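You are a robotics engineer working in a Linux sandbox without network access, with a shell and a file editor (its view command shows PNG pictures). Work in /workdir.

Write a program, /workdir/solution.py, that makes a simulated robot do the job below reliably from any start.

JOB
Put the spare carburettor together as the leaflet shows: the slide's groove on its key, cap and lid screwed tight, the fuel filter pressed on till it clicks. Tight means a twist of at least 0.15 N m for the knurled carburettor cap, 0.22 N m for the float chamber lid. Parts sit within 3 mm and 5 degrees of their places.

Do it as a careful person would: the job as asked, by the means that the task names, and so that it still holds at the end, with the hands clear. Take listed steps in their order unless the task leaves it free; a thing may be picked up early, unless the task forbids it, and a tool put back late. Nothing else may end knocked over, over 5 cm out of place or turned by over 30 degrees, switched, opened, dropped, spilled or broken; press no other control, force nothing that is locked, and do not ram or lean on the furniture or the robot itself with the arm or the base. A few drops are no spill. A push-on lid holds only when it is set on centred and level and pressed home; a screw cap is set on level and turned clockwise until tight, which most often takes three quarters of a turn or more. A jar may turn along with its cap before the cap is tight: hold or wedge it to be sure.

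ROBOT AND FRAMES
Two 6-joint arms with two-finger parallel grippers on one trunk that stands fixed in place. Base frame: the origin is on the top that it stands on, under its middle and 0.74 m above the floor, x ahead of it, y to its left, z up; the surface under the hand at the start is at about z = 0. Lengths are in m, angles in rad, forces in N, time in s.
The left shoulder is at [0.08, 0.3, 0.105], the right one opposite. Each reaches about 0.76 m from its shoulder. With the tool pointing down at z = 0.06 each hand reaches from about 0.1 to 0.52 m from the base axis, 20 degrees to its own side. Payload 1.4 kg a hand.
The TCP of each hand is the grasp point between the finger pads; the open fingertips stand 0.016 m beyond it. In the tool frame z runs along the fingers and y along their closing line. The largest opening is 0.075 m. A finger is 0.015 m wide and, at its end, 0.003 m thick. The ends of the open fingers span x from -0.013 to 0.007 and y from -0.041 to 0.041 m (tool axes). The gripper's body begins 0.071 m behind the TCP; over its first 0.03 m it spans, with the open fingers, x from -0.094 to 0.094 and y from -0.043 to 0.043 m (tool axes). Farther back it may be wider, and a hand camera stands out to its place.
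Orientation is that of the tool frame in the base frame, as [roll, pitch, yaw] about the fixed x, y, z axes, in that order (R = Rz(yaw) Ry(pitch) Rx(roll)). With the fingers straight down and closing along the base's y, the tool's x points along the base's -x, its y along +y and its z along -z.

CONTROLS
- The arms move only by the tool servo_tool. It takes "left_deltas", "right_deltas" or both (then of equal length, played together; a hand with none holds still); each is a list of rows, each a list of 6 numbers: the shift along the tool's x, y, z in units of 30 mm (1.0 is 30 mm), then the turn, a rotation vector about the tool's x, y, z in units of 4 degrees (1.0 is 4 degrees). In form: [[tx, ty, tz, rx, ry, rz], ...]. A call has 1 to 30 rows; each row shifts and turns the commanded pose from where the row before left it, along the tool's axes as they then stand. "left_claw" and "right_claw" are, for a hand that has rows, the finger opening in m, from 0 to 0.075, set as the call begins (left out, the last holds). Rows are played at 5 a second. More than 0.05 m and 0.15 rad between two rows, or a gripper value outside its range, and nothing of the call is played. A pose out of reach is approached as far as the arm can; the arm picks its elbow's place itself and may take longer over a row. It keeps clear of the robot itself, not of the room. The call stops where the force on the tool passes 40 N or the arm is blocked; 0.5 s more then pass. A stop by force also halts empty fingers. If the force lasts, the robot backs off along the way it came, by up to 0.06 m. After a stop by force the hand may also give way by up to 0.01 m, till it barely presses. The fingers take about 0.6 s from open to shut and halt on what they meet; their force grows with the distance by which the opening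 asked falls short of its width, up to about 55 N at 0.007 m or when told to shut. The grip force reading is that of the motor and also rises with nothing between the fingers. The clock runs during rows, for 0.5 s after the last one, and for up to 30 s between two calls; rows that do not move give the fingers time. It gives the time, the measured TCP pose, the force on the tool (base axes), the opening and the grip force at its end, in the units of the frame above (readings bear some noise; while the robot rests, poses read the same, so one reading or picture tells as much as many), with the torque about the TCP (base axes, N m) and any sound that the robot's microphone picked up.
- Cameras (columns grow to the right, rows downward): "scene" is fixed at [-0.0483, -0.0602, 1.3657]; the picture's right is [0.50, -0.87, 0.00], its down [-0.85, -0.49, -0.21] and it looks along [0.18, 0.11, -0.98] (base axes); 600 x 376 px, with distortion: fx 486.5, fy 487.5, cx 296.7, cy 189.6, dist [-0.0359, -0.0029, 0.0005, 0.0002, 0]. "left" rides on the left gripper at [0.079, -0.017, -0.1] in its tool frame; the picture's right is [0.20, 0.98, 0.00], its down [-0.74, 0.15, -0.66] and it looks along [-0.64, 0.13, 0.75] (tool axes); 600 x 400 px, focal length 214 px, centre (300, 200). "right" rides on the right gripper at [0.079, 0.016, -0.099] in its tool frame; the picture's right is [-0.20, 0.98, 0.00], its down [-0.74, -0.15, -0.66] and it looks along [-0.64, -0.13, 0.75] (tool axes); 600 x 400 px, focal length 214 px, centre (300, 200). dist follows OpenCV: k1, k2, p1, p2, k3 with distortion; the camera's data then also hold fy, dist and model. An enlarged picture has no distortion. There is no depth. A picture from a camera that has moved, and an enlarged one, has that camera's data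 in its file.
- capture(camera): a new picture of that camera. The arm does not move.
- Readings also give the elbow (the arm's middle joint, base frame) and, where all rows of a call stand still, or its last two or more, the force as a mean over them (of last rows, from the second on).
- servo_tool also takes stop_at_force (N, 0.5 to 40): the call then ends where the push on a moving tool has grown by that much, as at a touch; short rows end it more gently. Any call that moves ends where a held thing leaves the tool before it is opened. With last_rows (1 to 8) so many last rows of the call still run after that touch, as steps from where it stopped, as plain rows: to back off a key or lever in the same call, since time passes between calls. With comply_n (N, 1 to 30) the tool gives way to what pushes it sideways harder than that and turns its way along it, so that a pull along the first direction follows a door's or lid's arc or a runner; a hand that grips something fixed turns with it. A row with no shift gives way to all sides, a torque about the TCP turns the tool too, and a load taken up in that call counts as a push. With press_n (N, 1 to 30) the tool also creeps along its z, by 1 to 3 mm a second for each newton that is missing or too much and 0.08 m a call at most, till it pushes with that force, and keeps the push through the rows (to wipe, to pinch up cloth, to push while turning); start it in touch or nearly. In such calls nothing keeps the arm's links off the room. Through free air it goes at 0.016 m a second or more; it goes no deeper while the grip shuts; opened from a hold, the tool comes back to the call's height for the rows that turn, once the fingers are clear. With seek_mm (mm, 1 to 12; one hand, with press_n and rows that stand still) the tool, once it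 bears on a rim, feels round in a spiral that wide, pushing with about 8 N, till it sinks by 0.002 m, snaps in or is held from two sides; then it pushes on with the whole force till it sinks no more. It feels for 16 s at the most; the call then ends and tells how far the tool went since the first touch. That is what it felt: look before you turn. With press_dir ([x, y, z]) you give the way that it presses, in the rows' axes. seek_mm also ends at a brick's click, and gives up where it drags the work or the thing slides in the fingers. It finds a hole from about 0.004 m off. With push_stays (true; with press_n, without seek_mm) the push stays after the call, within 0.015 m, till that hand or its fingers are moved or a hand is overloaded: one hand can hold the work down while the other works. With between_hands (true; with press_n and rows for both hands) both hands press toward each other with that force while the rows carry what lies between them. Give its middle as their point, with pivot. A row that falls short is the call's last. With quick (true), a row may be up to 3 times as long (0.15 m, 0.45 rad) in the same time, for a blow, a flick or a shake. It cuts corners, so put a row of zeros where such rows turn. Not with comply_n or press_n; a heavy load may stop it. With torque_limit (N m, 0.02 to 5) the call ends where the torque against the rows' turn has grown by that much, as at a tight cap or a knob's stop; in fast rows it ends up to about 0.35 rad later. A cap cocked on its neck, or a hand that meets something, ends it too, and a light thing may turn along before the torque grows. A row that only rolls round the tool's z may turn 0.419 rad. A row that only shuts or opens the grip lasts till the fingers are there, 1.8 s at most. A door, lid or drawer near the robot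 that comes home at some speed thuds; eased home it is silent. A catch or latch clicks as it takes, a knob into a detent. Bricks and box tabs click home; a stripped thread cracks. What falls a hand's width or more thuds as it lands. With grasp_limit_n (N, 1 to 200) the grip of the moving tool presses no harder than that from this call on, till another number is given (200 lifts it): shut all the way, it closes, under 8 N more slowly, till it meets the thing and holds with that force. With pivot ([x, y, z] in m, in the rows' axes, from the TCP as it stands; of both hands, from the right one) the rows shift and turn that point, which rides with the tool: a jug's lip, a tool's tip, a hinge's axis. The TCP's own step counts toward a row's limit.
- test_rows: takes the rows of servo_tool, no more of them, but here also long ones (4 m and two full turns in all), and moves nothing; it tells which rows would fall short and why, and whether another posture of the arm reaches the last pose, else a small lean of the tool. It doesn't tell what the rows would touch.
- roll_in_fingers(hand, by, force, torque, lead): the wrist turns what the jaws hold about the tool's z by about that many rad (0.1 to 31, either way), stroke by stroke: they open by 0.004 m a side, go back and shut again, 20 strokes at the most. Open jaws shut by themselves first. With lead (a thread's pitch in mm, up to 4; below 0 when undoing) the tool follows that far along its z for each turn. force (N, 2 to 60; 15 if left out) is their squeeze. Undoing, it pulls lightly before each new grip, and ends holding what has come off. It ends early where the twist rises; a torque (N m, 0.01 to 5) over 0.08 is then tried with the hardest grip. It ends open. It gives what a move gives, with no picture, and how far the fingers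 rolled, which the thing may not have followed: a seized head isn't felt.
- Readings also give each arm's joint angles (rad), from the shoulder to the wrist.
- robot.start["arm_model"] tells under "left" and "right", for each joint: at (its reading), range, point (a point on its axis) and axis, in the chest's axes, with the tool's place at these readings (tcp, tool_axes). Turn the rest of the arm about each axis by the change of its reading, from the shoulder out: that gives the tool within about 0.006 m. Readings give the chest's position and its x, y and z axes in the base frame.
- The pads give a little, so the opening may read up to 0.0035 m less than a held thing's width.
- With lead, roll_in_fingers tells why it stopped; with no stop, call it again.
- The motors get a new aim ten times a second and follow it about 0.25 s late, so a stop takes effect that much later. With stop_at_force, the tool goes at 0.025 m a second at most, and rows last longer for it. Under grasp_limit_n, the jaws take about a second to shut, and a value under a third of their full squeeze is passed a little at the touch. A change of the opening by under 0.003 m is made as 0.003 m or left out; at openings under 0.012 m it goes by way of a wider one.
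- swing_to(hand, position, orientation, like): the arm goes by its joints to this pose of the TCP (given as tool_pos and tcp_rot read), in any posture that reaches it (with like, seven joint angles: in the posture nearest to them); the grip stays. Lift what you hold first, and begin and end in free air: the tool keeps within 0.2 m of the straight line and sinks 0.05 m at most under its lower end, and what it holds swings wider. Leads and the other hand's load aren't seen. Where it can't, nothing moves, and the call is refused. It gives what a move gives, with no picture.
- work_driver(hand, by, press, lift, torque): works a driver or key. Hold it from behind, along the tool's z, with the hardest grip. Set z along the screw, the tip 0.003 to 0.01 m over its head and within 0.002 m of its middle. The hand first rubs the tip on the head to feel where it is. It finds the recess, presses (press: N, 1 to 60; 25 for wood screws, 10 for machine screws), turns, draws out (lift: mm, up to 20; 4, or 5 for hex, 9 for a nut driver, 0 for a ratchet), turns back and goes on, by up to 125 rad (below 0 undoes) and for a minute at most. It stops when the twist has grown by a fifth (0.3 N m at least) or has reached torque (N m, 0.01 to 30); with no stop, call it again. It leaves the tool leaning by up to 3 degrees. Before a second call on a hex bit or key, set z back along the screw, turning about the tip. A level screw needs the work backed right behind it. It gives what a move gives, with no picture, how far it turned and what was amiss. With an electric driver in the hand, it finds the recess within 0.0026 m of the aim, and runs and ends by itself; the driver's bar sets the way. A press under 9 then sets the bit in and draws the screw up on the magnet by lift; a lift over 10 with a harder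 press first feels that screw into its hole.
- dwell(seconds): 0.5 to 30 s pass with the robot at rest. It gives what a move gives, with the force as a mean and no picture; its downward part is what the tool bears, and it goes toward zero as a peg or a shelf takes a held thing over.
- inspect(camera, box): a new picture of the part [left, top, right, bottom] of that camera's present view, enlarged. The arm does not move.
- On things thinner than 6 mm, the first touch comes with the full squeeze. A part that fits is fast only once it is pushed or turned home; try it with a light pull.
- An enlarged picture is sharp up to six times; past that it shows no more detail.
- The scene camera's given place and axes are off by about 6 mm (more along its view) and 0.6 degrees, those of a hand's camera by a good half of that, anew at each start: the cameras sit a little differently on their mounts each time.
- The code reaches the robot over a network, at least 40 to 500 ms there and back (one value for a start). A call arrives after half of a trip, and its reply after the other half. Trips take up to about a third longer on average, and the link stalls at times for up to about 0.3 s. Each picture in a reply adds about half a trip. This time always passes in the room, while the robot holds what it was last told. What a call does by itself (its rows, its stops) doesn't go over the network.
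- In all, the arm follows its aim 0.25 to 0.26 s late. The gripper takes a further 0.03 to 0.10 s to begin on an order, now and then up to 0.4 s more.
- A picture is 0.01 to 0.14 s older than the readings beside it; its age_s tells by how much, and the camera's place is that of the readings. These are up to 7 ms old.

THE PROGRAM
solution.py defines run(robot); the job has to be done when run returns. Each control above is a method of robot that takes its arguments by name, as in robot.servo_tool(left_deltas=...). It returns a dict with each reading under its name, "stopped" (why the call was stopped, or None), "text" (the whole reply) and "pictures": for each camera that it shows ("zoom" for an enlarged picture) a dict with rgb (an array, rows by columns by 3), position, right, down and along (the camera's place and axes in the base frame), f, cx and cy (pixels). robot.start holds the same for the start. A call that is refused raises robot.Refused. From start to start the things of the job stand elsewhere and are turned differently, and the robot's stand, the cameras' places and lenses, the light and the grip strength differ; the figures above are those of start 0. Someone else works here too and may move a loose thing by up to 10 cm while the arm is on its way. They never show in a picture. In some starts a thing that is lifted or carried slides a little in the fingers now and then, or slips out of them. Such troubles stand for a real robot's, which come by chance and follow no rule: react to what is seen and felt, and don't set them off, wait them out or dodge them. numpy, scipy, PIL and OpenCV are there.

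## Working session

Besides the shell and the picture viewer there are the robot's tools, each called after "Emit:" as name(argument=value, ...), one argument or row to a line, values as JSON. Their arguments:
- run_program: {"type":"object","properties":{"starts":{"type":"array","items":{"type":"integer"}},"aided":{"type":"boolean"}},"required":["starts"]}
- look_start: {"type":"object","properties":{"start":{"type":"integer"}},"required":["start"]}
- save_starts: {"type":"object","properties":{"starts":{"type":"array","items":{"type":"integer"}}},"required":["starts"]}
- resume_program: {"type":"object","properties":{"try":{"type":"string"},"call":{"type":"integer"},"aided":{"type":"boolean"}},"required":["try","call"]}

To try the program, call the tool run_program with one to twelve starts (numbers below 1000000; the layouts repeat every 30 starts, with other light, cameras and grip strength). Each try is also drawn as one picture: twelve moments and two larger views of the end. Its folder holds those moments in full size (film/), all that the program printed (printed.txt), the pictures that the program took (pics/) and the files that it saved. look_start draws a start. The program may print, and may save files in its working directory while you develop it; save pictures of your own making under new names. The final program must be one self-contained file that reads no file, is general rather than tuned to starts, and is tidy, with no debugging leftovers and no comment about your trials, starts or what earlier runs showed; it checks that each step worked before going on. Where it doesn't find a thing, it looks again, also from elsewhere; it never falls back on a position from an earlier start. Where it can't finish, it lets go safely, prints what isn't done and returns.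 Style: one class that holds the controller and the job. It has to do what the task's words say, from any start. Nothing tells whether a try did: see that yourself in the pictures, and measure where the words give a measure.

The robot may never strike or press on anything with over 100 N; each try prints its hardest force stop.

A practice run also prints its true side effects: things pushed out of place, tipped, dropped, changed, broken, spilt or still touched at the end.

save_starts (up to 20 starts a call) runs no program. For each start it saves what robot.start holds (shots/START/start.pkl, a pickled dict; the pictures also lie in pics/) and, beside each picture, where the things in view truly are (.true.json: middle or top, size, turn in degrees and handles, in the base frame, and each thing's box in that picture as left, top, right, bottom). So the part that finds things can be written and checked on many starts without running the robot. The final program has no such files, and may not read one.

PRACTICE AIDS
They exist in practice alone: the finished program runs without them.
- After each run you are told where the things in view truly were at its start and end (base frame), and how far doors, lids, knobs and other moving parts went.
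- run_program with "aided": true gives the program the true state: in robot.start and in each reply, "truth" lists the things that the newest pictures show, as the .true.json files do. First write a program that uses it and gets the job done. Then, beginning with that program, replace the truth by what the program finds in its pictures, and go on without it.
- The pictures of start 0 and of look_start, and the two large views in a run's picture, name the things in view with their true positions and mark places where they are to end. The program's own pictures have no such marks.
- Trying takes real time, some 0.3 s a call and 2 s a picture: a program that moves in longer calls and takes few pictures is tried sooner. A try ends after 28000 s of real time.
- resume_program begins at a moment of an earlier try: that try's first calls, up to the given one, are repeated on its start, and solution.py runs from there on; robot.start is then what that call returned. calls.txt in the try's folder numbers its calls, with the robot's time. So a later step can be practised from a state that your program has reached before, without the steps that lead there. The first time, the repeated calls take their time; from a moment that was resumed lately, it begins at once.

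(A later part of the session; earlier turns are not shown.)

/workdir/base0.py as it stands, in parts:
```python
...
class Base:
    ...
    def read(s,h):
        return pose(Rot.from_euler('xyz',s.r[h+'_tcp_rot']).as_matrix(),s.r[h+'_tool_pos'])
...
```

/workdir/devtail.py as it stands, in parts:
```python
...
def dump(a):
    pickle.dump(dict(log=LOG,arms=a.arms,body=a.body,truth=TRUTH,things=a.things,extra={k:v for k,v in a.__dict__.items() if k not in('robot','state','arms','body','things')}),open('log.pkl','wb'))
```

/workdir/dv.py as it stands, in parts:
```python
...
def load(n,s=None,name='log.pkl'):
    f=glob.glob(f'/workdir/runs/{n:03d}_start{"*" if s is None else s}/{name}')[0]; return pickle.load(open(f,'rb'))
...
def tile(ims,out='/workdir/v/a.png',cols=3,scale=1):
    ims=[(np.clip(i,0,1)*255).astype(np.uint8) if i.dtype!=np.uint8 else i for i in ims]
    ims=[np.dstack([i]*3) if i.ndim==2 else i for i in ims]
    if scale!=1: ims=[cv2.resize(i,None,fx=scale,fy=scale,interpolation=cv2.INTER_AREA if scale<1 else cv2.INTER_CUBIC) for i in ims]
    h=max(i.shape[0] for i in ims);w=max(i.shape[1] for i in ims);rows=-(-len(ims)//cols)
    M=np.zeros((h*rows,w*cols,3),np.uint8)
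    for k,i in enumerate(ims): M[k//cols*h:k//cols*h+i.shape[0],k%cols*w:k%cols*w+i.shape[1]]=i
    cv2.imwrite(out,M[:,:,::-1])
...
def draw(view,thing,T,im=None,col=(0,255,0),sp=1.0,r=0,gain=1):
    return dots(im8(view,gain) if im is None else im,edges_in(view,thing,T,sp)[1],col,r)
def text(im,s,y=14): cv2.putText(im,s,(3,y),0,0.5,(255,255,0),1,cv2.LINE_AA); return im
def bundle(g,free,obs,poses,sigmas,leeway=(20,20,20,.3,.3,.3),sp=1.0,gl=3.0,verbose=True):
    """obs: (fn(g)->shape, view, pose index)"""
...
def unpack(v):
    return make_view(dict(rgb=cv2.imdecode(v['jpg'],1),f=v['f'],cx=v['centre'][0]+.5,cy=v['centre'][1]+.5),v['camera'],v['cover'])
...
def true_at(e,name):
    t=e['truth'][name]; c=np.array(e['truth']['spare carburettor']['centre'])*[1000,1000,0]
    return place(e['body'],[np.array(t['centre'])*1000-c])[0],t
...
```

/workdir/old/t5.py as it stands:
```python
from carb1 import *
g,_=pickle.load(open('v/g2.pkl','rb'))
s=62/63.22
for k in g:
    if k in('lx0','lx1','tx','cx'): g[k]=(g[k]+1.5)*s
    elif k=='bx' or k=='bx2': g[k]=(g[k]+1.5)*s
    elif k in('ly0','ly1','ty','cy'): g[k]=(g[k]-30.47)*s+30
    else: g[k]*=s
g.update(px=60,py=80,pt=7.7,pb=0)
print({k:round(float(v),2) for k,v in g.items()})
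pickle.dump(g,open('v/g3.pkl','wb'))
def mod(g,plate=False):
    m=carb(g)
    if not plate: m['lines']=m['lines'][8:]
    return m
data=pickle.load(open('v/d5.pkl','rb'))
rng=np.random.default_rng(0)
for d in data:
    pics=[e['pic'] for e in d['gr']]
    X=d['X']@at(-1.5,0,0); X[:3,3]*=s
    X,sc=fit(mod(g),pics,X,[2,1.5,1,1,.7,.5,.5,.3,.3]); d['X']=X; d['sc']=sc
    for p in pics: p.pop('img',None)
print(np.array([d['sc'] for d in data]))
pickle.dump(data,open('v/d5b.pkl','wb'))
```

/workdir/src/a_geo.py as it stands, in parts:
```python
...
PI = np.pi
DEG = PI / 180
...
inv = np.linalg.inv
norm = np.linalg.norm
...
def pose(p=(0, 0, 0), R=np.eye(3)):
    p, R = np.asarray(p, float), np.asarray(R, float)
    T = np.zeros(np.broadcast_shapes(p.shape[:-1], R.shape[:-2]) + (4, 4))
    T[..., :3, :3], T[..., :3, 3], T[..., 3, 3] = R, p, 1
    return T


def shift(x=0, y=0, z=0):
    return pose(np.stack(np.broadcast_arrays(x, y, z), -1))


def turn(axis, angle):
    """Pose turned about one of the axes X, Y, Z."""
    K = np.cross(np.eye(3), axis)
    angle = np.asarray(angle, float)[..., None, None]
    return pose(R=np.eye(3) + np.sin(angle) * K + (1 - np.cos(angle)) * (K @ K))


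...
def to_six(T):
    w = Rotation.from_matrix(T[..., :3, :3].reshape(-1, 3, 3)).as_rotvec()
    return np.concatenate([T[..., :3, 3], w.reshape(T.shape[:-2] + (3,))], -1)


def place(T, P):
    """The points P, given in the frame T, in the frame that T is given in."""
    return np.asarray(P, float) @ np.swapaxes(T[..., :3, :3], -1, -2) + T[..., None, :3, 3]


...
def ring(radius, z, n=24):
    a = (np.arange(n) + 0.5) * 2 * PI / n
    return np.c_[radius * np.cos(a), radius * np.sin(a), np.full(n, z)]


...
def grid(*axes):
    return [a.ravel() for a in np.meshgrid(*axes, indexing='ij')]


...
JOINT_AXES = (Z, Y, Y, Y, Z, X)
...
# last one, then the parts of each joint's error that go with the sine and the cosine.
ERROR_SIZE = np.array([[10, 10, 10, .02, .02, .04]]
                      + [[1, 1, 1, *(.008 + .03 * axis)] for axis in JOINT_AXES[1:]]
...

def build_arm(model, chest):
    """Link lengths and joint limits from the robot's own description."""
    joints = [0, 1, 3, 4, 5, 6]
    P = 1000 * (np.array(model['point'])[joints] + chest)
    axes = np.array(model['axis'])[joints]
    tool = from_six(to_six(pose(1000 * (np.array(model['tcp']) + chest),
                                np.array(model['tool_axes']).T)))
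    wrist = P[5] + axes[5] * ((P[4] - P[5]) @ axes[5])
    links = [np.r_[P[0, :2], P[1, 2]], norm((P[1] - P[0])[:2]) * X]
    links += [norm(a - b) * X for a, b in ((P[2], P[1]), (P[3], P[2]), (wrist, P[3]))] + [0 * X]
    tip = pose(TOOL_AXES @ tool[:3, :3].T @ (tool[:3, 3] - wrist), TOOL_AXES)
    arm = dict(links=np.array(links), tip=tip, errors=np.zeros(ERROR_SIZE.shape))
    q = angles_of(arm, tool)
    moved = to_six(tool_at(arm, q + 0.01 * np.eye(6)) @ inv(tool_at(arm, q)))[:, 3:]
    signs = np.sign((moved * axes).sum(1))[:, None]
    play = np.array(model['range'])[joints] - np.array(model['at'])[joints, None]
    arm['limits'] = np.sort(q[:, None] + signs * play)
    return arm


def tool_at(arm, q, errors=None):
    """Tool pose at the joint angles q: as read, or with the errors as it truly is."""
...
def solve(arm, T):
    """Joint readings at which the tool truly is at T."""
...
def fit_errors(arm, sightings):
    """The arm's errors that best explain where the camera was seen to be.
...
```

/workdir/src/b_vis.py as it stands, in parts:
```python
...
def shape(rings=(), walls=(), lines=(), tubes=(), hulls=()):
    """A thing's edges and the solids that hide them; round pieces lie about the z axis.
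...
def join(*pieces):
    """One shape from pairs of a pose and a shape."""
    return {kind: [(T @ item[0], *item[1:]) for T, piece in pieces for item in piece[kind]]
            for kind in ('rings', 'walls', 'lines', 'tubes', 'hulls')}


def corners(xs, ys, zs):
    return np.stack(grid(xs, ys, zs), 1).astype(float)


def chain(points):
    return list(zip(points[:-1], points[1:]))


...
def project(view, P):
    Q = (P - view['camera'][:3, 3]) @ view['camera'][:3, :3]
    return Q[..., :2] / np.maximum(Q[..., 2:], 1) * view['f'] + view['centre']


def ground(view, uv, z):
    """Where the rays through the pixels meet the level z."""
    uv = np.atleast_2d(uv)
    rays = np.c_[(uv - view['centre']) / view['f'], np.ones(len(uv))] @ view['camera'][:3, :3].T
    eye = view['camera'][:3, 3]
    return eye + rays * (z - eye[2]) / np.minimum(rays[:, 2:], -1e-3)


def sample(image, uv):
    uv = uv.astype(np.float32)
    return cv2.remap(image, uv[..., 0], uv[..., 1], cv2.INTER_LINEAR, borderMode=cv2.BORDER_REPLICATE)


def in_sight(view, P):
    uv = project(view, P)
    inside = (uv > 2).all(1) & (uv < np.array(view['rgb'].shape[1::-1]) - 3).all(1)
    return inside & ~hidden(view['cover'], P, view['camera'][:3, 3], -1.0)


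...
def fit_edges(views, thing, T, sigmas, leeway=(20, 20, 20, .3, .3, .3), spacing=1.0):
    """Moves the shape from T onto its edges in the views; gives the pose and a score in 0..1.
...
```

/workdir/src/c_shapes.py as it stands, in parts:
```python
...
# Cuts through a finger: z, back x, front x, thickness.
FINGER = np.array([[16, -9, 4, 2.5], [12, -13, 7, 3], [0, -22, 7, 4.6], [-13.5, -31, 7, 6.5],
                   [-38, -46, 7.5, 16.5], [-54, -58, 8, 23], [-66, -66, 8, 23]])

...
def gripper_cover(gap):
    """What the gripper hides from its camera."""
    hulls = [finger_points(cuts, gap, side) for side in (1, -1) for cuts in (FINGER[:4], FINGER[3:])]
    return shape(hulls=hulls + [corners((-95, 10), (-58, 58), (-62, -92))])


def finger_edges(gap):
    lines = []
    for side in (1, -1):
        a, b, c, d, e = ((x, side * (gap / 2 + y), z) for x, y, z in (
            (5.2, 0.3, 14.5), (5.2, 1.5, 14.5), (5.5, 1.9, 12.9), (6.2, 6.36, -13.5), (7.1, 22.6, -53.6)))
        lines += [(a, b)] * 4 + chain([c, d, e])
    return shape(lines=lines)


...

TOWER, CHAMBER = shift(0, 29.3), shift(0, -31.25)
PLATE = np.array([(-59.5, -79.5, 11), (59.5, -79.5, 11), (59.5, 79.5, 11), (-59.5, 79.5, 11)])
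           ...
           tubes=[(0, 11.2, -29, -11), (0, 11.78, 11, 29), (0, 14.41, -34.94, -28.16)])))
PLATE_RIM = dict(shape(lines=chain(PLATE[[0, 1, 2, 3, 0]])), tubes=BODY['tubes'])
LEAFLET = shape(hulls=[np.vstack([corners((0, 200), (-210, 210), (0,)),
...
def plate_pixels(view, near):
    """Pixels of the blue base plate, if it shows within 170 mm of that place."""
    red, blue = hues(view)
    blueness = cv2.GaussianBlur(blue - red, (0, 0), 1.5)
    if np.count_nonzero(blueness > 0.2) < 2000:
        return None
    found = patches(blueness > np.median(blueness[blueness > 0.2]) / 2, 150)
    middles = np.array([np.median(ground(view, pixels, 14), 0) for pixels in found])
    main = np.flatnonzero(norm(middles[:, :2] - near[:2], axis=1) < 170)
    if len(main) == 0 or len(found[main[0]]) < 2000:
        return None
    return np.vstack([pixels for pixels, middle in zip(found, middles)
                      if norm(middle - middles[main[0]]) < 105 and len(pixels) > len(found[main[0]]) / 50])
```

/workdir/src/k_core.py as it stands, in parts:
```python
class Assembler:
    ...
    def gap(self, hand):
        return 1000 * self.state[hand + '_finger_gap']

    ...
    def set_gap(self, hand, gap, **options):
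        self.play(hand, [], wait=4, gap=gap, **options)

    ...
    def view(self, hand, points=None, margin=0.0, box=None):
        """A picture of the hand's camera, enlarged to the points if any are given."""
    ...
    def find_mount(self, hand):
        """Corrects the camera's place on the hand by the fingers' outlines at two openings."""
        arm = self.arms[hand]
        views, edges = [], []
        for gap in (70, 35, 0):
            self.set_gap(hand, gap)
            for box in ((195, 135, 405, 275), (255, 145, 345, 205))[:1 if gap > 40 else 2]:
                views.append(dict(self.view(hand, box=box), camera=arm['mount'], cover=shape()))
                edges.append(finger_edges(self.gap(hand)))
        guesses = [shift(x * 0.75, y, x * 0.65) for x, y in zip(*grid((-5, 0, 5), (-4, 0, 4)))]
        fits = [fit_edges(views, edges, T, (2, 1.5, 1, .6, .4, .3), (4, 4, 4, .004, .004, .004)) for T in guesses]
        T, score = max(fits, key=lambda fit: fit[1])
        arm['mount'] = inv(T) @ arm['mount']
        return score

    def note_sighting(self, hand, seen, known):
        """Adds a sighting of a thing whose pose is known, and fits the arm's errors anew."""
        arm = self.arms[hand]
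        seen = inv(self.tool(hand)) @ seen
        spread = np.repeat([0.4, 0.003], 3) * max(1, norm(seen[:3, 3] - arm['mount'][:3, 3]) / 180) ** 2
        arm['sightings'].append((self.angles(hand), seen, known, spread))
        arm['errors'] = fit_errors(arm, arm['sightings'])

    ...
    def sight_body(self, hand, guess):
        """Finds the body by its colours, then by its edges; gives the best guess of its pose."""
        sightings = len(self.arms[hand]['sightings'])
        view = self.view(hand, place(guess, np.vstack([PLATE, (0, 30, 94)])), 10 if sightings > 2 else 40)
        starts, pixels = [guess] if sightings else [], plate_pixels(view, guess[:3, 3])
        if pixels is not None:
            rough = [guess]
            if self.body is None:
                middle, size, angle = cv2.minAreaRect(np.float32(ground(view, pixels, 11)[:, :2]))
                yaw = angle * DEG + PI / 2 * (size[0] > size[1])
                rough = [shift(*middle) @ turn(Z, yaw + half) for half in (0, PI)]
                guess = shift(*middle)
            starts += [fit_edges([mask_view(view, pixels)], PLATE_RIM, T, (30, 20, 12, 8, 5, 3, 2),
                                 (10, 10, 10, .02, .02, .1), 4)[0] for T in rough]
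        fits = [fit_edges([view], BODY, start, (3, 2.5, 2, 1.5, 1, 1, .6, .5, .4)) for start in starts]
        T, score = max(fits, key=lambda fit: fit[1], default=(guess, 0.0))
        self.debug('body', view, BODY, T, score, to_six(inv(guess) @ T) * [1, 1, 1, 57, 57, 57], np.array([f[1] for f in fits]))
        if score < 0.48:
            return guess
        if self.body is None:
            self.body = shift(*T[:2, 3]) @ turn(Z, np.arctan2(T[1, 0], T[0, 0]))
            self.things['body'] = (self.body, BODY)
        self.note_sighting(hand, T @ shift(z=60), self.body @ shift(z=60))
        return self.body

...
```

```bash
cd /workdir && cat > t12.py <<'E'
from dv import *
ims=[];out=[]
for s in range(6):
    L=load(13,s)['log']
    for h in('left','right'):
        E=[e for e in L if e['rest'][0]==h]; V=[unpack(e['view']) for e in E]; gaps=[e['rest'][1] for e in E]
        guesses=[shift(x*.75,y,x*.65) for x,y in zip(*grid((-5,0,5),(-4,0,4)))]
        idx=[0,1,2,3,4]
        T,sc=max((fit_edges([V[i] for i in idx],[finger_edges(gaps[i]) for i in idx],T,(2,1.5,1,.6,.4,.3),(4,4,4,.004,.004,.004)) for T in guesses),key=lambda f:f[1])
        m=V[0]['camera']; d=to_six(inv(m)@inv(T)@m)*[1,1,1,57,57,57]; out.append(d)
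        # apparent gap in each view
        ap=[]
        for v,g in zip(V,gaps):
            r=bundle(dict(g=g),['g'],[(lambda p:finger_edges(p['g']),v,0)],[T.copy()],[1,.6,.4,.3],(.01,.01,.01,1e-4,1e-4,1e-4),verbose=False); ap.append(r['g']-g)
        print(s,h,'%.2f'%sc,d,np.array(gaps),np.array(ap))
        if s==1 and h=='left': ims=[draw(v,finger_edges(g),T,gain=1.6,sp=1) for v,g in zip(V,gaps)]
print(np.mean(out,0),np.std(out,0))
tile([ims[i] for i in(0,2,3,4,5,6)],cols=3,scale=.8)
E
python3 t12.py
```

```text
0 left 0.49 [-0.67  2.93  7.7   0.14 -0.09  0.2 ] [75.  60.  45.1 29.9 15.   6.   0. ] [-0.37 -0.02  0.25  1.1   1.47  1.78 -0.19]
0 right 0.50 [ 1.52 -0.73  2.56  0.17 -0.26  0.47] [75.  60.  45.1 29.9 15.   6.   0. ] [-0.19 -0.04  0.16  1.32  1.98  2.57  0.62]
1 left 0.46 [ 1.37  2.43  0.44  0.1  -0.   -0.14] [75.1 59.8 44.9 29.9 15.   6.1  0. ] [-0.75 -0.02  0.31  1.07  1.5   1.77 -0.05]
1 right 0.45 [-1.49 -1.89 -0.16  0.05  0.19 -0.19] [75.1 59.8 44.9 29.9 15.   6.1  0. ] [-0.79 -0.03  0.35  1.19  1.7   1.99  0.15]
2 left 0.50 [ 1.73 -3.57 -3.69  0.01 -0.08 -0.11] [75. 60. 45. 30. 15.  6.  0.] [-0.41 -0.04  0.35  1.05  1.54  1.85 -0.09]
2 right 0.48 [-5.32  3.3   4.93  0.12  0.06  0.25] [75. 60. 45. 30. 15.  6.  0.] [-0.44 -0.03  0.43  1.1   1.56  1.88 -0.09]
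3 left 0.49 [ 1.3   2.99  3.32  0.16 -0.01 -0.22] [75.  60.  45.  30.1 15.   6.1  0. ] [-0.43 -0.05  0.34  0.86  1.43  1.63 -0.29]
3 right 0.48 [-2.04  5.28  3.56 -0.08  0.24  0.3 ] [75.  60.  45.  30.1 15.   6.1  0. ] [-0.48 -0.08  0.34  0.96  1.5   1.71 -0.22]
4 left 0.51 [ 3.01  0.09  4.62  0.11 -0.13 -0.3 ] [74.9 60.1 45.  29.9 15.1  6.1  0. ] [-0.22 -0.1   0.38  1.16  1.4   1.69 -0.23]
4 right 0.48 [-1.53  1.97 -1.42 -0.24  0.25  0.15] [74.9 60.1 45.  29.9 15.1  6.1  0. ] [-0.3  -0.1   0.44  1.25  1.55  1.89 -0.01]
5 left 0.48 [ 0.2   5.15 -0.16 -0.23 -0.38  0.13] [75.1 59.9 45.1 30.  15.1  5.9  0. ] [-0.66 -0.02  0.25  1.02  1.39  1.95 -0.06]
5 right 0.49 [-3.77  0.54  3.78  0.04 -0.02  0.04] [75.1 59.9 45.1 30.  15.1  5.9  0. ] [-0.68 -0.02  0.26  1.06  1.47  2.01 -0.12]
[-0.47  1.54  2.12  0.03 -0.02  0.05] [2.36 2.6  3.04 0.14 0.18 0.23]
```

View /workdir/v/a.png

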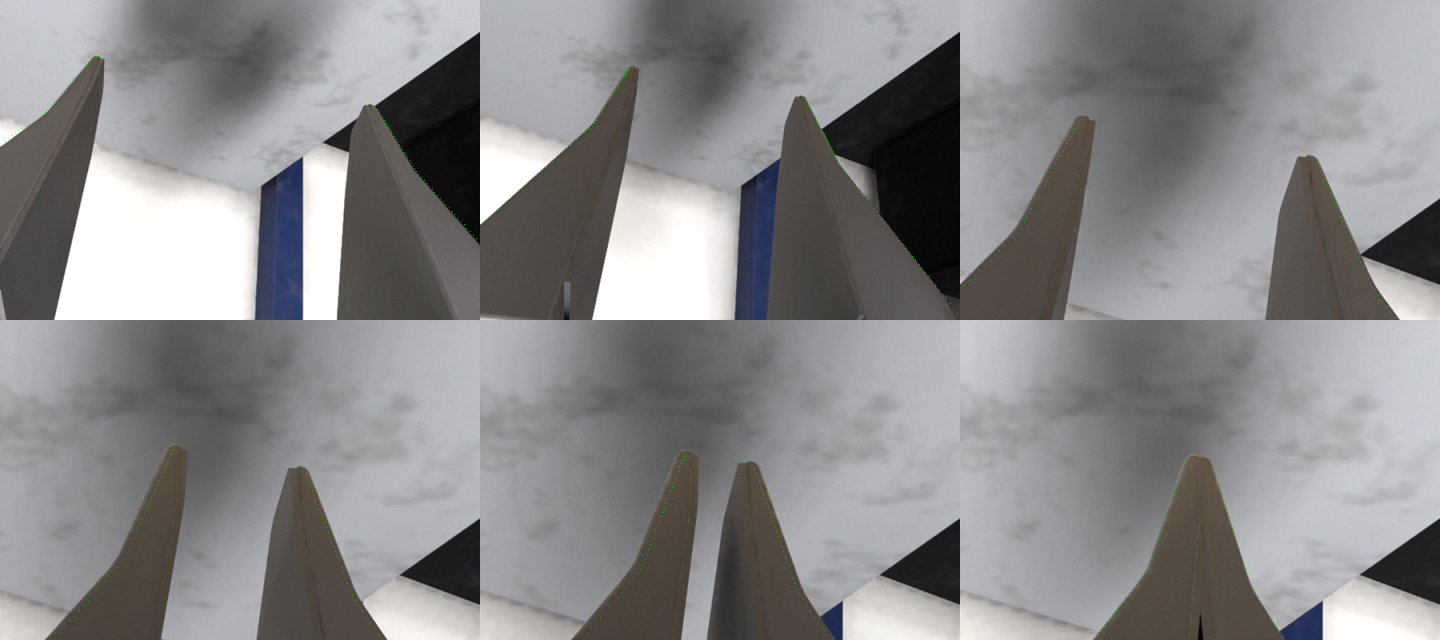

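```bash
cd /workdir && cat > t13.py <<'E'
from dv import *
def fe(g,gap):
    lines=[]
    for side in(1,-1):
        a,b,c,d,e=((x,side*(gap/2+y),z) for x,y,z in((g['xa'],1.2,g['za']),(g['xa'],2.4,g['za']),(g['xc'],g['yc'],g['za']-1.6),(g['xd'],g['yd'],g['zd']),(g['xe'],g['ye'],-53.6)))
        lines+=[(a,b)]*4+chain([c,d,e])
    return shape(lines=lines)
g=dict(xa=5.2,za=14.5,xc=5.5,yc=2.8,xd=6.2,yd=7.2,zd=-13.5,xe=7.1,ye=23.4)
obs=[];poses=[];ms=[]
for s in range(6):
    L=load(13,s)['log']
    for h in('left','right'):
        E=[e for e in L if e['rest'][0]==h][:6]; V=[unpack(e['view']) for e in E]; gaps=[e['rest'][1] for e in E]
        guesses=[shift(x*.75,y,x*.65) for x,y in zip(*grid((-5,0,5),(-4,0,4)))]
        T,sc=max((fit_edges(V,[fe(g,x) for x in gaps],T,(2,1.5,1,.6,.4,.3),(4,4,4,.004,.004,.004)) for T in guesses),key=lambda f:f[1])
        for v,x in zip(V,gaps): obs.append((lambda p,x=x:fe(p,x),v,len(poses)))
        poses.append(T); ms.append(V[0]['camera'])
for it in range(2):
    g=bundle(g,['yc','yd','zd','ye','xd','xe'],obs,poses,[.6,.4,.3,.3],(4,4,4,.003,.003,.003),gl=1)
    print(np.mean([to_six(T) for T in poses],0)*[1,1,1,57,57,57],np.std([to_six(T) for T in poses],0)*[1,1,1,57,57,57])
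    print(np.mean([to_six(inv(m)@inv(T)@m) for m,T in zip(ms,poses)],0))
for k in(0,6,12):
  print(np.array([bundle(dict(g=0),['g'],[(lambda p,o=o:fe(g,[75,60,45,30,15,6][i]+p['g']),o[1],0)],[poses[o[2]].copy()],[.6,.4,.3],(.01,.01,.01,1e-4,1e-4,1e-4),verbose=False)['g'] for i,o in enumerate(obs[k:k+6])]))
tile([draw(o[1],o[0](g),poses[o[2]],gain=1.6) for o in obs[12:18:2]+obs[17:18]],cols=2)
E
python3 t13.py
```

```text
score 0.85 yc=2.98(0.02) yd=7.62(0.03) zd=-13.61(0.14) ye=23.75(0.13) xd=5.95(0.08) xe=6.81(0.16)
[-0.06  0.55  2.69 -0.02  0.35 -0.01] [3.37 2.34 2.52 0.13 0.17 0.26]
[-0.53  1.18 -1.9  -0.01 -0.   -0.  ]
score 0.85 yc=2.97(0.02) yd=7.62(0.03) zd=-13.58(0.14) ye=23.83(0.14) xd=5.93(0.08) xe=6.73(0.16)
[-0.04  0.55  2.67 -0.02  0.35 -0.01] [3.37 2.35 2.51 0.13 0.17 0.25]
[-0.52  1.16 -1.88 -0.01 -0.   -0.  ]
[ 0.1   0.02 -0.02 -0.03 -0.04 -0.03]
[ 0.   -0.01  0.01  0.07  0.09  0.1 ]
[-0.02 -0.09 -0.11 -0.04 -0.01  0.02]
```

View /workdir/v/a.png

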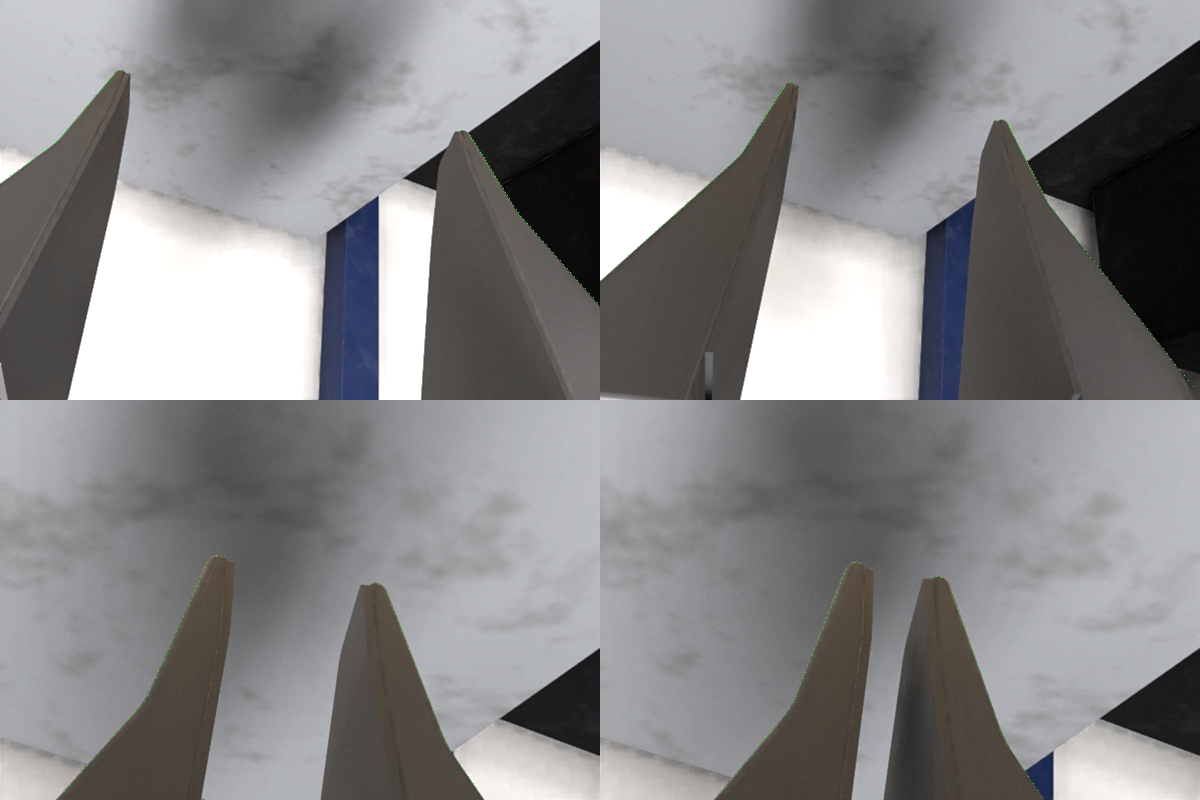

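```bash
cd /workdir && python3 - <<'E'
s=open('src/c_shapes.py').read()
i=s.index('TOWER, CHAMBER ='); j=s.index('PLATE_RIM =')
new='''TOWER, CHAMBER = shift(0, 30), shift(0, -32)
PLATE = np.array([(-61, -81.5, 9), (61, -81.5, 9), (61, 81.5, 9), (-61, 81.5, 9)])
LABEL = np.array([(x, y, 13) for x, y in ((-57.6, -42.1), (-44.2, -42.1), (-44.2, 42.1), (-57.6, 42.1))])
BODY = join(
    (shift(), shape(lines=chain(LABEL[[0, 1, 2, 3, 0]]),
                    hulls=[corners((27, 35), (9, 52), (12, 84)), corners((-6, 5), (-14, 18), (42, 54)),
                           corners((-60, 60), (-80, 80), (0, 12))])),
    (TOWER, shape(rings=[(13.95, 92.05, -1), (10.27, 91.22, 0)], walls=[(14.19, 74, 14.19, 88)],
                  tubes=[(10.27, 14.19, 34, 92.05)])),
    (CHAMBER, shape(rings=[(20.52, 70.36, -1), (18.44, 69.3, 0), (25.57, 61.8, 0), (21.52, 29.56, 1)],
                    walls=[(21.52, 36, 21.52, 59), (1.3, 44, 1.3, 64)],
                    tubes=[(18.44, 21.52, 29.56, 69.3), (18.44, 20.5, 64, 70.3), (18.44, 25.57, 59.7, 61.8)])),
    (shift(0, 30, 60.53) @ turn(Y, PI / 2),
     shape(rings=[(14.76, -35.8, 0), (14.76, -28.85, 0)],
           walls=[(11.47, -26, 11.47, -14), (12.07, 14, 12.07, 27), (14.76, -34, 14.76, -29)],
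           tubes=[(0, 11.47, -30, -11), (0, 12.07, 11, 30), (0, 14.76, -35.8, -28.85)])))
'''
s=s[:i]+new+s[j:]
s=s.replace("ground(view, pixels, 14)","ground(view, pixels, 12)")
s=s.replace("""[[16, -9, 4, 2.5], [12, -13, 7, 3], [0, -22, 7, 4.6], [-13.5, -31, 7, 6.5],
                   [-38, -46, 7.5, 16.5], [-54, -58, 8, 23], [-66, -66, 8, 23]]""","""[[16, -9, 5, 3], [12, -13, 7, 3.5], [0, -22, 7, 5.6], [-12, -30, 7, 7.7],
                   [-38, -46, 7.5, 18.2], [-54, -58, 8, 24.5], [-66, -66, 8, 24.5]]""")
s=s.replace("(5.2, 0.3, 14.5), (5.2, 1.5, 14.5), (5.5, 1.9, 12.9), (6.2, 6.36, -13.5), (7.1, 22.6, -53.6)","(5.2, 1.2, 16), (5.2, 2.4, 16), (5.5, 2.97, 14.4), (5.78, 7.62, -12.1), (6.32, 23.83, -52.1)")
open('src/c_shapes.py','w').write(s)
s=open('src/k_core.py').read()
s=s.replace("ground(view, pixels, 11)","ground(view, pixels, 9)")
s=s.replace("""        for gap in (70, 35, 0):
            self.set_gap(hand, gap)
            for box in ((195, 135, 405, 275), (255, 145, 345, 205))[:1 if gap > 40 else 2]:
                views.append(dict(self.view(hand, box=box), camera=arm['mount'], cover=shape()))
                edges.append(finger_edges(self.gap(hand)))""","""        for gap, box in ((74, (195, 135, 405, 275)), (35, (237, 140, 363, 224)), (6, (246, 140, 354, 212))):
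            self.set_gap(hand, gap)
            views.append(dict(self.view(hand, box=box), camera=arm['mount'], cover=shape()))
            edges.append(finger_edges(self.gap(hand)))""").replace("at two openings","at three openings")
open('src/k_core.py','w').write(s)
E
cat > t11.py <<'E'
from dv import *
for f in sorted(glob.glob('runs/012_*/log.pkl')):
    D=pickle.load(open(f+'.orig','rb')); old={h:dict(a) for h,a in D['arms'].items()}
    for h,arm in D['arms'].items():
        S=[]; m=arm['mount']@shift(.2,-1,-4.9)
        for q,seen,known,sp in arm['sightings']:
            S.append((q,m@inv(arm['mount'])@seen,D['body']@shift(z=59.3),sp))
        arm['mount']=m; arm['sightings']=S; arm['errors']=fit_errors(arm,S)
    for e in D['log']:
        if e['tag']=='body': continue
        v=e['view']; h=min(old,key=lambda h:norm((e['tools'][h]@old[h]['mount']-v['camera'])[:3,3]))
        T=tool_at(D['arms'][h],solve(old[h],e['tools'][h]),D['arms'][h]['errors']); v['camera']=T@D['arms'][h]['mount']; v['cover']=join((T,gripper_cover(e['gaps'][h]))); e['hand']=h; e['tools'][h]=T
    pickle.dump(D,open(f,'wb'))
E
python3 t11.py; python3 t10.py
```

```text
 chi 355 nll 1898
s chi 348 nll 1891 x=-0.010(0.011) y=-0.013(0.005) z=-0.003(0.002)
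m chi 342 nll 1885 m0=1.019(1.181) m1=1.327(0.636) m2=-1.241(0.694) m3=-0.004(0.002) m4=-0.006(0.006) m5=0.008(0.007)
ms chi 329 nll 1872 x=-0.005(0.011) y=-0.011(0.006) z=0.009(0.004) m0=1.010(1.181) m1=0.410(0.703) m2=-3.207(1.083) m3=-0.004(0.002) m4=-0.006(0.006) m5=0.008(0.007)
o chi 344 nll 1887 o1=0.009(0.011) o2=-0.003(0.011) o3=0.001(0.012) bz=-2.711(2.803) bp=-0.017(0.005)
og chi 329 nll 1872 o1=-0.047(0.054) o2=0.064(0.063) o3=-0.015(0.014) bz=0.979(3.401) bp=-0.020(0.006) s1=0.011(0.006) s2=0.054(0.053) s3=0.009(0.008) e2=-0.049(0.054) e3=0.001(0.008) w3=0.012(0.007) w4=-0.011(0.005)
1115.974456290128 {'bxy': np.float64(1.91), 'bz': np.float64(0.09), 'brp': np.float64(0.59), 'byaw': np.float64(0.9), 't': np.float64(0.18), 'skew': np.float64(0.13), 'joint': np.float64(0.77), 'tipt': np.float64(0.34), 'tipr': np.float64(0.45), 'sincos': np.float64(0.1), 'nt': np.float64(0.75), 'nr': np.float64(0.42)}
```

```bash
cd /workdir && python3 - <<'E'
s=open('src/a_geo.py').read()
i=s.index('ERROR_SIZE = '); j=s.index('def build_arm')
s=s[:i]+'''ERROR_SIZE = np.array([[20, 20, 1.5, .012, .012, .04]]
                      + [[.25, .25, .25, *(.0012 + .03 * axis)] for axis in JOINT_AXES[1:]]
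                      + [[.6, .6, .6, .003, .003, .003]] + [[.002] * 6] * 2)


'''+s[j:]
open('src/a_geo.py','w').write(s)
s=open('src/k_core.py').read()
s=s.replace("np.repeat([0.4, 0.003], 3)","np.repeat([0.3, 0.0014], 3)")
open('src/k_core.py','w').write(s)
s=open('t11.py').read()
s=s.replace("shift(z=59.3),sp)","shift(z=59.3),sp*np.repeat([.75,.47],3))").replace("arm['errors']=fit_errors(arm,S)","arm['errors']=0*arm['errors']; arm['errors']=fit_errors(arm,S); arm['errors']=fit_errors(arm,S); print(arm['errors'][0]*[1,1,1,57,57,57],57*(arm['errors'][1:6,3:]*JOINT_AXES[1:]).sum(1))")
open('t11.py','w').write(s)
E
python3 t11.py;  python3 t5.py slide cap lid float filter washer spring needle 2>&1 | grep -v '^[0-9]' | grep -E 'score|dz'
```

```text
[ 17.3  -15.38  -1.06   0.3   -0.24   0.36] [-0.35  0.76  2.05 -0.4   0.15]
[ 19.73 -19.52  -0.27   0.    -0.76   0.71] [ 0.26  0.76  1.67 -0.5   1.37]
[-0.51  9.33 -0.63  0.42 -0.22 -0.43] [-0.47 -0.03 -1.32 -0.27 -0.72]
[-14.83   5.05  -0.35  -0.31  -1.13   0.02] [ 0.93 -0.53 -3.42 -0.55  0.33]
[-18.87 -41.67  -0.38   0.39  -0.67   4.34] [-0.07  0.9   1.02  2.3   4.76]
[ 35.38 -38.33  -0.22  -0.2   -0.77   5.5 ] [ 0.35  0.69  1.28 -1.13  2.73]
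[-1.17  2.29  0.05  0.2  -0.8  -0.13] [ 0.4   0.13 -0.83  0.04 -0.29]
[ 0.14 -5.32  0.17 -0.05 -0.88 -0.8 ] [ 0.71  0.24 -0.24  1.84  4.83]
[15.44 10.55 -0.42  0.17 -0.71 -2.09] [ 0.56 -0.19  0.3  -0.94 -2.28]
[-17.94   9.98  -0.31  -0.18  -1.29  -2.06] [ 0.86  0.08 -1.94 -0.54 -4.95]
[  0.43 -27.33  -0.69   0.63  -0.69   0.91] [0.35 0.31 2.28 0.8  1.51]
[ -4.76 -26.52   0.19   0.16  -1.2    1.91] [ 0.98 -0.07 -1.95 -1.32 -0.76]
[ 21.61 -15.24  -0.89   0.43  -0.95  -1.03] [ 0.35  0.84  2.01 -0.46 -1.39]
[  7.14 -21.22  -0.05  -0.35  -0.84  -0.82] [ 0.51  0.54  1.43 -0.25  0.45]
[-24.07  14.05  -0.7    0.14  -0.21  -1.  ] [-0.4  -0.35 -3.85  0.76 -0.78]
[-31.51   5.57  -0.5   -0.87  -0.66  -0.63] [ 0.26 -0.44 -4.3   0.91  4.91]
score 0.62 ro=9.83(0.03) ri=6.86(0.02) zi=34.01(0.03) rb=9.99(0.04) zb=0.61(0.20) rw=9.98(0.03) gw=1.59(0.02) gd=7.67(0.05)
dz,tilt [ 0.06  0.31 -0.1 ] [0.98 0.52 0.48]
score 0.54 rt=16.76(0.03) zt=14.31(0.03) ro=17.38(0.03) zo=13.36(0.05) rb=17.46(0.03) ra=3.58(0.01) rh=1.36(0.02) rx=5.68(0.02) zx=15.52(0.05) rw=17.51(0.03) rs=3.48(0.02)
dz,tilt [-0.63  0.22  0.  ] [1.37 0.55 0.42]
score 0.51 rt=24.36(0.04) zt=12.79(0.06) ro=25.23(0.04) zo=11.25(0.04) rb=25.46(0.04) ra=2.18(0.01) rc=3.01(0.04) zc=24.55(0.14) rx=6.20(0.02) zx=15.38(0.05) rw=25.49(0.04) rs=3.02(0.02)
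dz,tilt [-0.06  0.03 -0.09] [1.71 0.46 0.32]
score 0.69 rt=14.49(0.03) zt=26.06(0.04) ro=16.47(0.03) zo=23.86(0.04) rm=16.44(0.04) zm=14.05(0.07) rb=16.44(0.04) zb=1.83(0.11) ra=4.33(0.01) rh=1.92(0.01) rs=4.81(0.01) rw=16.45(0.04)
dz,tilt [ 0.   -0.11 -0.13] [0.58 0.15 0.19]
score 0.61 rs=5.90(0.02) z1=12.61(0.03) r1=7.93(0.02) rw=10.00(0.02) z2=14.70(0.04) rr=10.77(0.02) z3=22.03(0.05) z4=24.80(0.05) z5=35.88(0.07) z6=37.89(0.07) rt=2.98(0.02) z7=48.81(0.10)
dz,tilt [ 0.08  0.09 -0.03] [0.82 0.74 0.24]
score 0.62 ro=25.36(0.06) ri=21.77(0.05)
dz,tilt [-0.51 -0.12 -0.15] [0.44 0.38 0.38]
score 0.69 r=5.74(0.03) z0=1.15(0.84) z1=25.84(0.74) rw=5.73(0.03)
dz,tilt [ 0.02  0.21 -0.22] [2.38 0.54 0.53]
score 0.72 b=9.88(0.02) zt=33.46(0.03) rt=2.67(0.01) ro=3.74(0.01) zo=42.91(0.04)
dz,tilt [ 0.1   0.28 -0.23] [0.61 0.1  0.18]
```

```bash
cd /workdir
cat > src/d_parts.py <<'E'


# ------------------------------------------------------------------ the parts

# Each part's frame has its origin at its lower end and z along its axis.
NOTCH = chain([(-9.8, 1.7, 33.8), (-7.67, 1.7, 33.8), (-7.67, -1.7, 33.8), (-9.8, -1.7, 33.8)])
GROOVE = shape(lines=NOTCH * 2 + [((-9.85, y, 1), (-9.85, y, 33)) for y in (1.6, -1.6)], tubes=[(6.5, 10, 0, 33.8)])
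BLOCK = shape(lines=[place(turn(Z, k * PI / 2), [(9.88, -7.4, 33.5), end]) for k in range(4)
                     for end in ((9.88, 7.4, 33.5),)],
              hulls=[corners((-10, 10), (-10, 10), (-2, 33.5))])

# width: between the fingers; hold: height of the grip; squeeze: N; seat: where it belongs;
# mouth: height of its lower end as it enters.
PARTS = {
    'slide': dict(
        length=34, radius=10, width=20, hold=29, squeeze=20, seat=TOWER @ shift(z=52), mouth=92,
        shape=shape(rings=[(9.83, 33.8, 0), (6.86, 34, 0), (9.99, 0.6, 0)], walls=[(9.98, 1, 9.98, 33)],
                    tubes=[(6.5, 10, 0, 33.8), (1.6, 10, 0, 6)])),
    'needle': dict(
        length=44, radius=3.7, width=7.4, hold=39.5, squeeze=15, seat=TOWER @ shift(z=30), mouth=92,
        shape=shape(rings=[(2.67, 44, 0), (3.74, 42.9, 0)], walls=[(3.74, 34.5, 3.74, 42.5), (1.2, 4, 1.3, 32)],
                    tubes=[(0, 3.6, 34, 43), (0, 1.2, 0, 34)])),
    'spring': dict(
        length=26, radius=5.8, width=11.6, hold=22, squeeze=8, seat=TOWER @ shift(z=64), mouth=92,
        shape=shape(rings=[(5.74, 0.8, 0), (5.74, 25.6, 0)], walls=[(5.74, 1, 5.74, 25)],
                    tubes=[(0, 5.74, 0.8, 25.6)])),
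    'cap': dict(
        length=26, radius=17.5, width=35, hold=7.5, squeeze=20, seat=TOWER @ shift(z=82), mouth=92,
        shape=shape(rings=[(16.76, 14.3, 0), (17.38, 13.36, -1), (17.46, 0, 0), (3.58, 26, 0), (1.36, 26, 0),
                           (5.68, 15.5, 0)],
                    walls=[(17.5, 1, 17.5, 11), (3.48, 16, 3.48, 22)],
                    tubes=[(0, 17.3, 0, 13.4), (0, 16, 0, 14.3), (0, 5, 12, 15.5), (0, 3.2, 12, 26)])),
    'float': dict(
        length=36, radius=16.5, width=9.6, hold=31.5, squeeze=15, seat=CHAMBER @ shift(z=34), mouth=70.3,
        shape=shape(rings=[(14.49, 26.05, 0), (16.47, 23.86, 0), (16.44, 14.05, 0), (16.44, 1.85, 0),
                           (4.33, 36, 0), (1.92, 36, 0), (4.81, 26.05, 0)],
                    walls=[(16.45, 3, 16.45, 22), (4.81, 27, 4.81, 35)],
                    tubes=[(0, 16.44, 1.85, 23.86), (0, 14.4, 0, 26.05), (0, 4.5, 20, 36)])),
    'washer': dict(
        length=2, radius=25.4, width=50.8, hold=1, squeeze=6, seat=CHAMBER @ shift(z=61.8), mouth=70.3,
        shape=shape(rings=[(25.4, 2, -1), (25.4, 0, 1), (21.8, 2, 1), (21.8, 0, -1)], tubes=[(21.8, 25.4, 0, 2)])),
    'lid': dict(
        length=26, radius=25.5, width=51, hold=6.5, squeeze=20, seat=CHAMBER @ shift(z=63.8), mouth=70.3,
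        shape=shape(rings=[(24.36, 12.8, 1), (25.23, 11.25, 0), (25.46, 0, 0), (2.18, 26, 0), (3.01, 24.55, -1),
                           (6.2, 15.4, 0)],
                    walls=[(25.49, 1, 25.49, 11), (3.02, 17, 3.02, 25)],
                    tubes=[(0, 25.2, 0, 11.25), (0, 23.8, 0, 12.8), (0, 6, 12, 15.4), (0, 2.7, 12, 26)])),
    'filter': dict(
        length=49, radius=10.4, width=20, hold=28, squeeze=30, seat=CHAMBER @ shift(z=80), mouth=90,
        shape=shape(rings=[(5.9, 0, 0), (5.9, 12.6, 0), (7.93, 12.6, 0), (10, 14.7, 0), (10.77, 22.03, 0),
                           (10.77, 24.8, 0), (10, 35.88, 0), (7.93, 37.9, 0), (2.98, 48.8, 0)],
                    walls=[(5.9, 0.5, 5.9, 12.5), (10, 15.5, 10, 21.5), (10, 25.5, 10, 35), (2.98, 39, 2.98, 48),
                           (7.93, 12.6, 10, 14.7), (10, 35.88, 7.93, 37.9)],
                    tubes=[(0, 5.9, 0, 20), (0, 7.93, 12.6, 37.9), (0, 10, 14.7, 35.9), (0, 10.77, 22, 24.8),
                           (0, 2.98, 30, 48.8)])),
}


def hull_points(thing):
    """Points on the rims of a round thing's solids."""
    return np.vstack([place(T, ring(outer, z, 8)) for T, _, outer, *ends in thing['tubes'] for z in ends])


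def seen_from(T, view):
    """The view, with the world taken to be the frame T."""
    return dict(view, camera=inv(T) @ view['camera'], cover=join((inv(T), view['cover'])))


def behind(view, *pieces):
    """The view, with these pairs of a pose and a shape standing before the lens too."""
    return dict(view, cover=join((shift(), view['cover']), *pieces))
E
python3 - <<'E'
import json,glob,collections
c=collections.Counter()
for s in range(20):
    t={x['name']:x for f in glob.glob(f'/workdir/shots/{s}/pics/*.true.json') for x in json.load(open(f))['things']}
    c[tuple(t['spare carburettor']['centre'][:2])]+=1
print(c)
E
cat > t14.py <<'E'
from dv import *
ims=[]
for s,names in((0,('slide parts board','float parts board')),(3,('slide parts board','float parts board')),(9,('slide parts board','float parts board'))):
  D=load(12,s)
  for n in names:
    best=None
    for e in D['log']:
        if e['tag'].startswith('survey') and n in e['truth']:
            c,t=true_at(e,n); v=unpack(e['view']); B=pose(c*[1,1,0])@turn(Z,np.arctan2(e['body'][1,0],e['body'][0,0])+(t['yaw']+90)*DEG)
            x,y=np.meshgrid(np.arange(115,-115,-.5),np.arange(115,-115,-.5),indexing='ij'); P=place(B,np.stack([x,y,0*x+9],-1).reshape(-1,3))
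            k=in_sight(v,P[::97]).mean()
            if best is None or k>best[0]: best=(k,v,P,x.shape,B)
    k,v,P,sh,B=best; im=(np.clip(sample(v['rgb'],project(v,P).reshape(sh+(2,)))*1.2,0,1)*255).astype(np.uint8); im[30::40,::4]=(0,255,0); im[::4,30::40]=(0,255,0)
    ims.append(text(im,'%d eye %s'%(s,place(inv(B),[v['camera'][:3,3]])[0].round())))
tile(ims,cols=3)
E
python3 t14.py
```

```text
Counter({(0.285, 0.077): 4, (0.285, 0.027): 4, (0.235, 0.027): 3, (0.285, -0.073): 3, (0.235, -0.023): 2, (0.235, 0.077): 1, (0.185, 0.027): 1, (0.285, -0.023): 1, (0.285, 0.127): 1})
```

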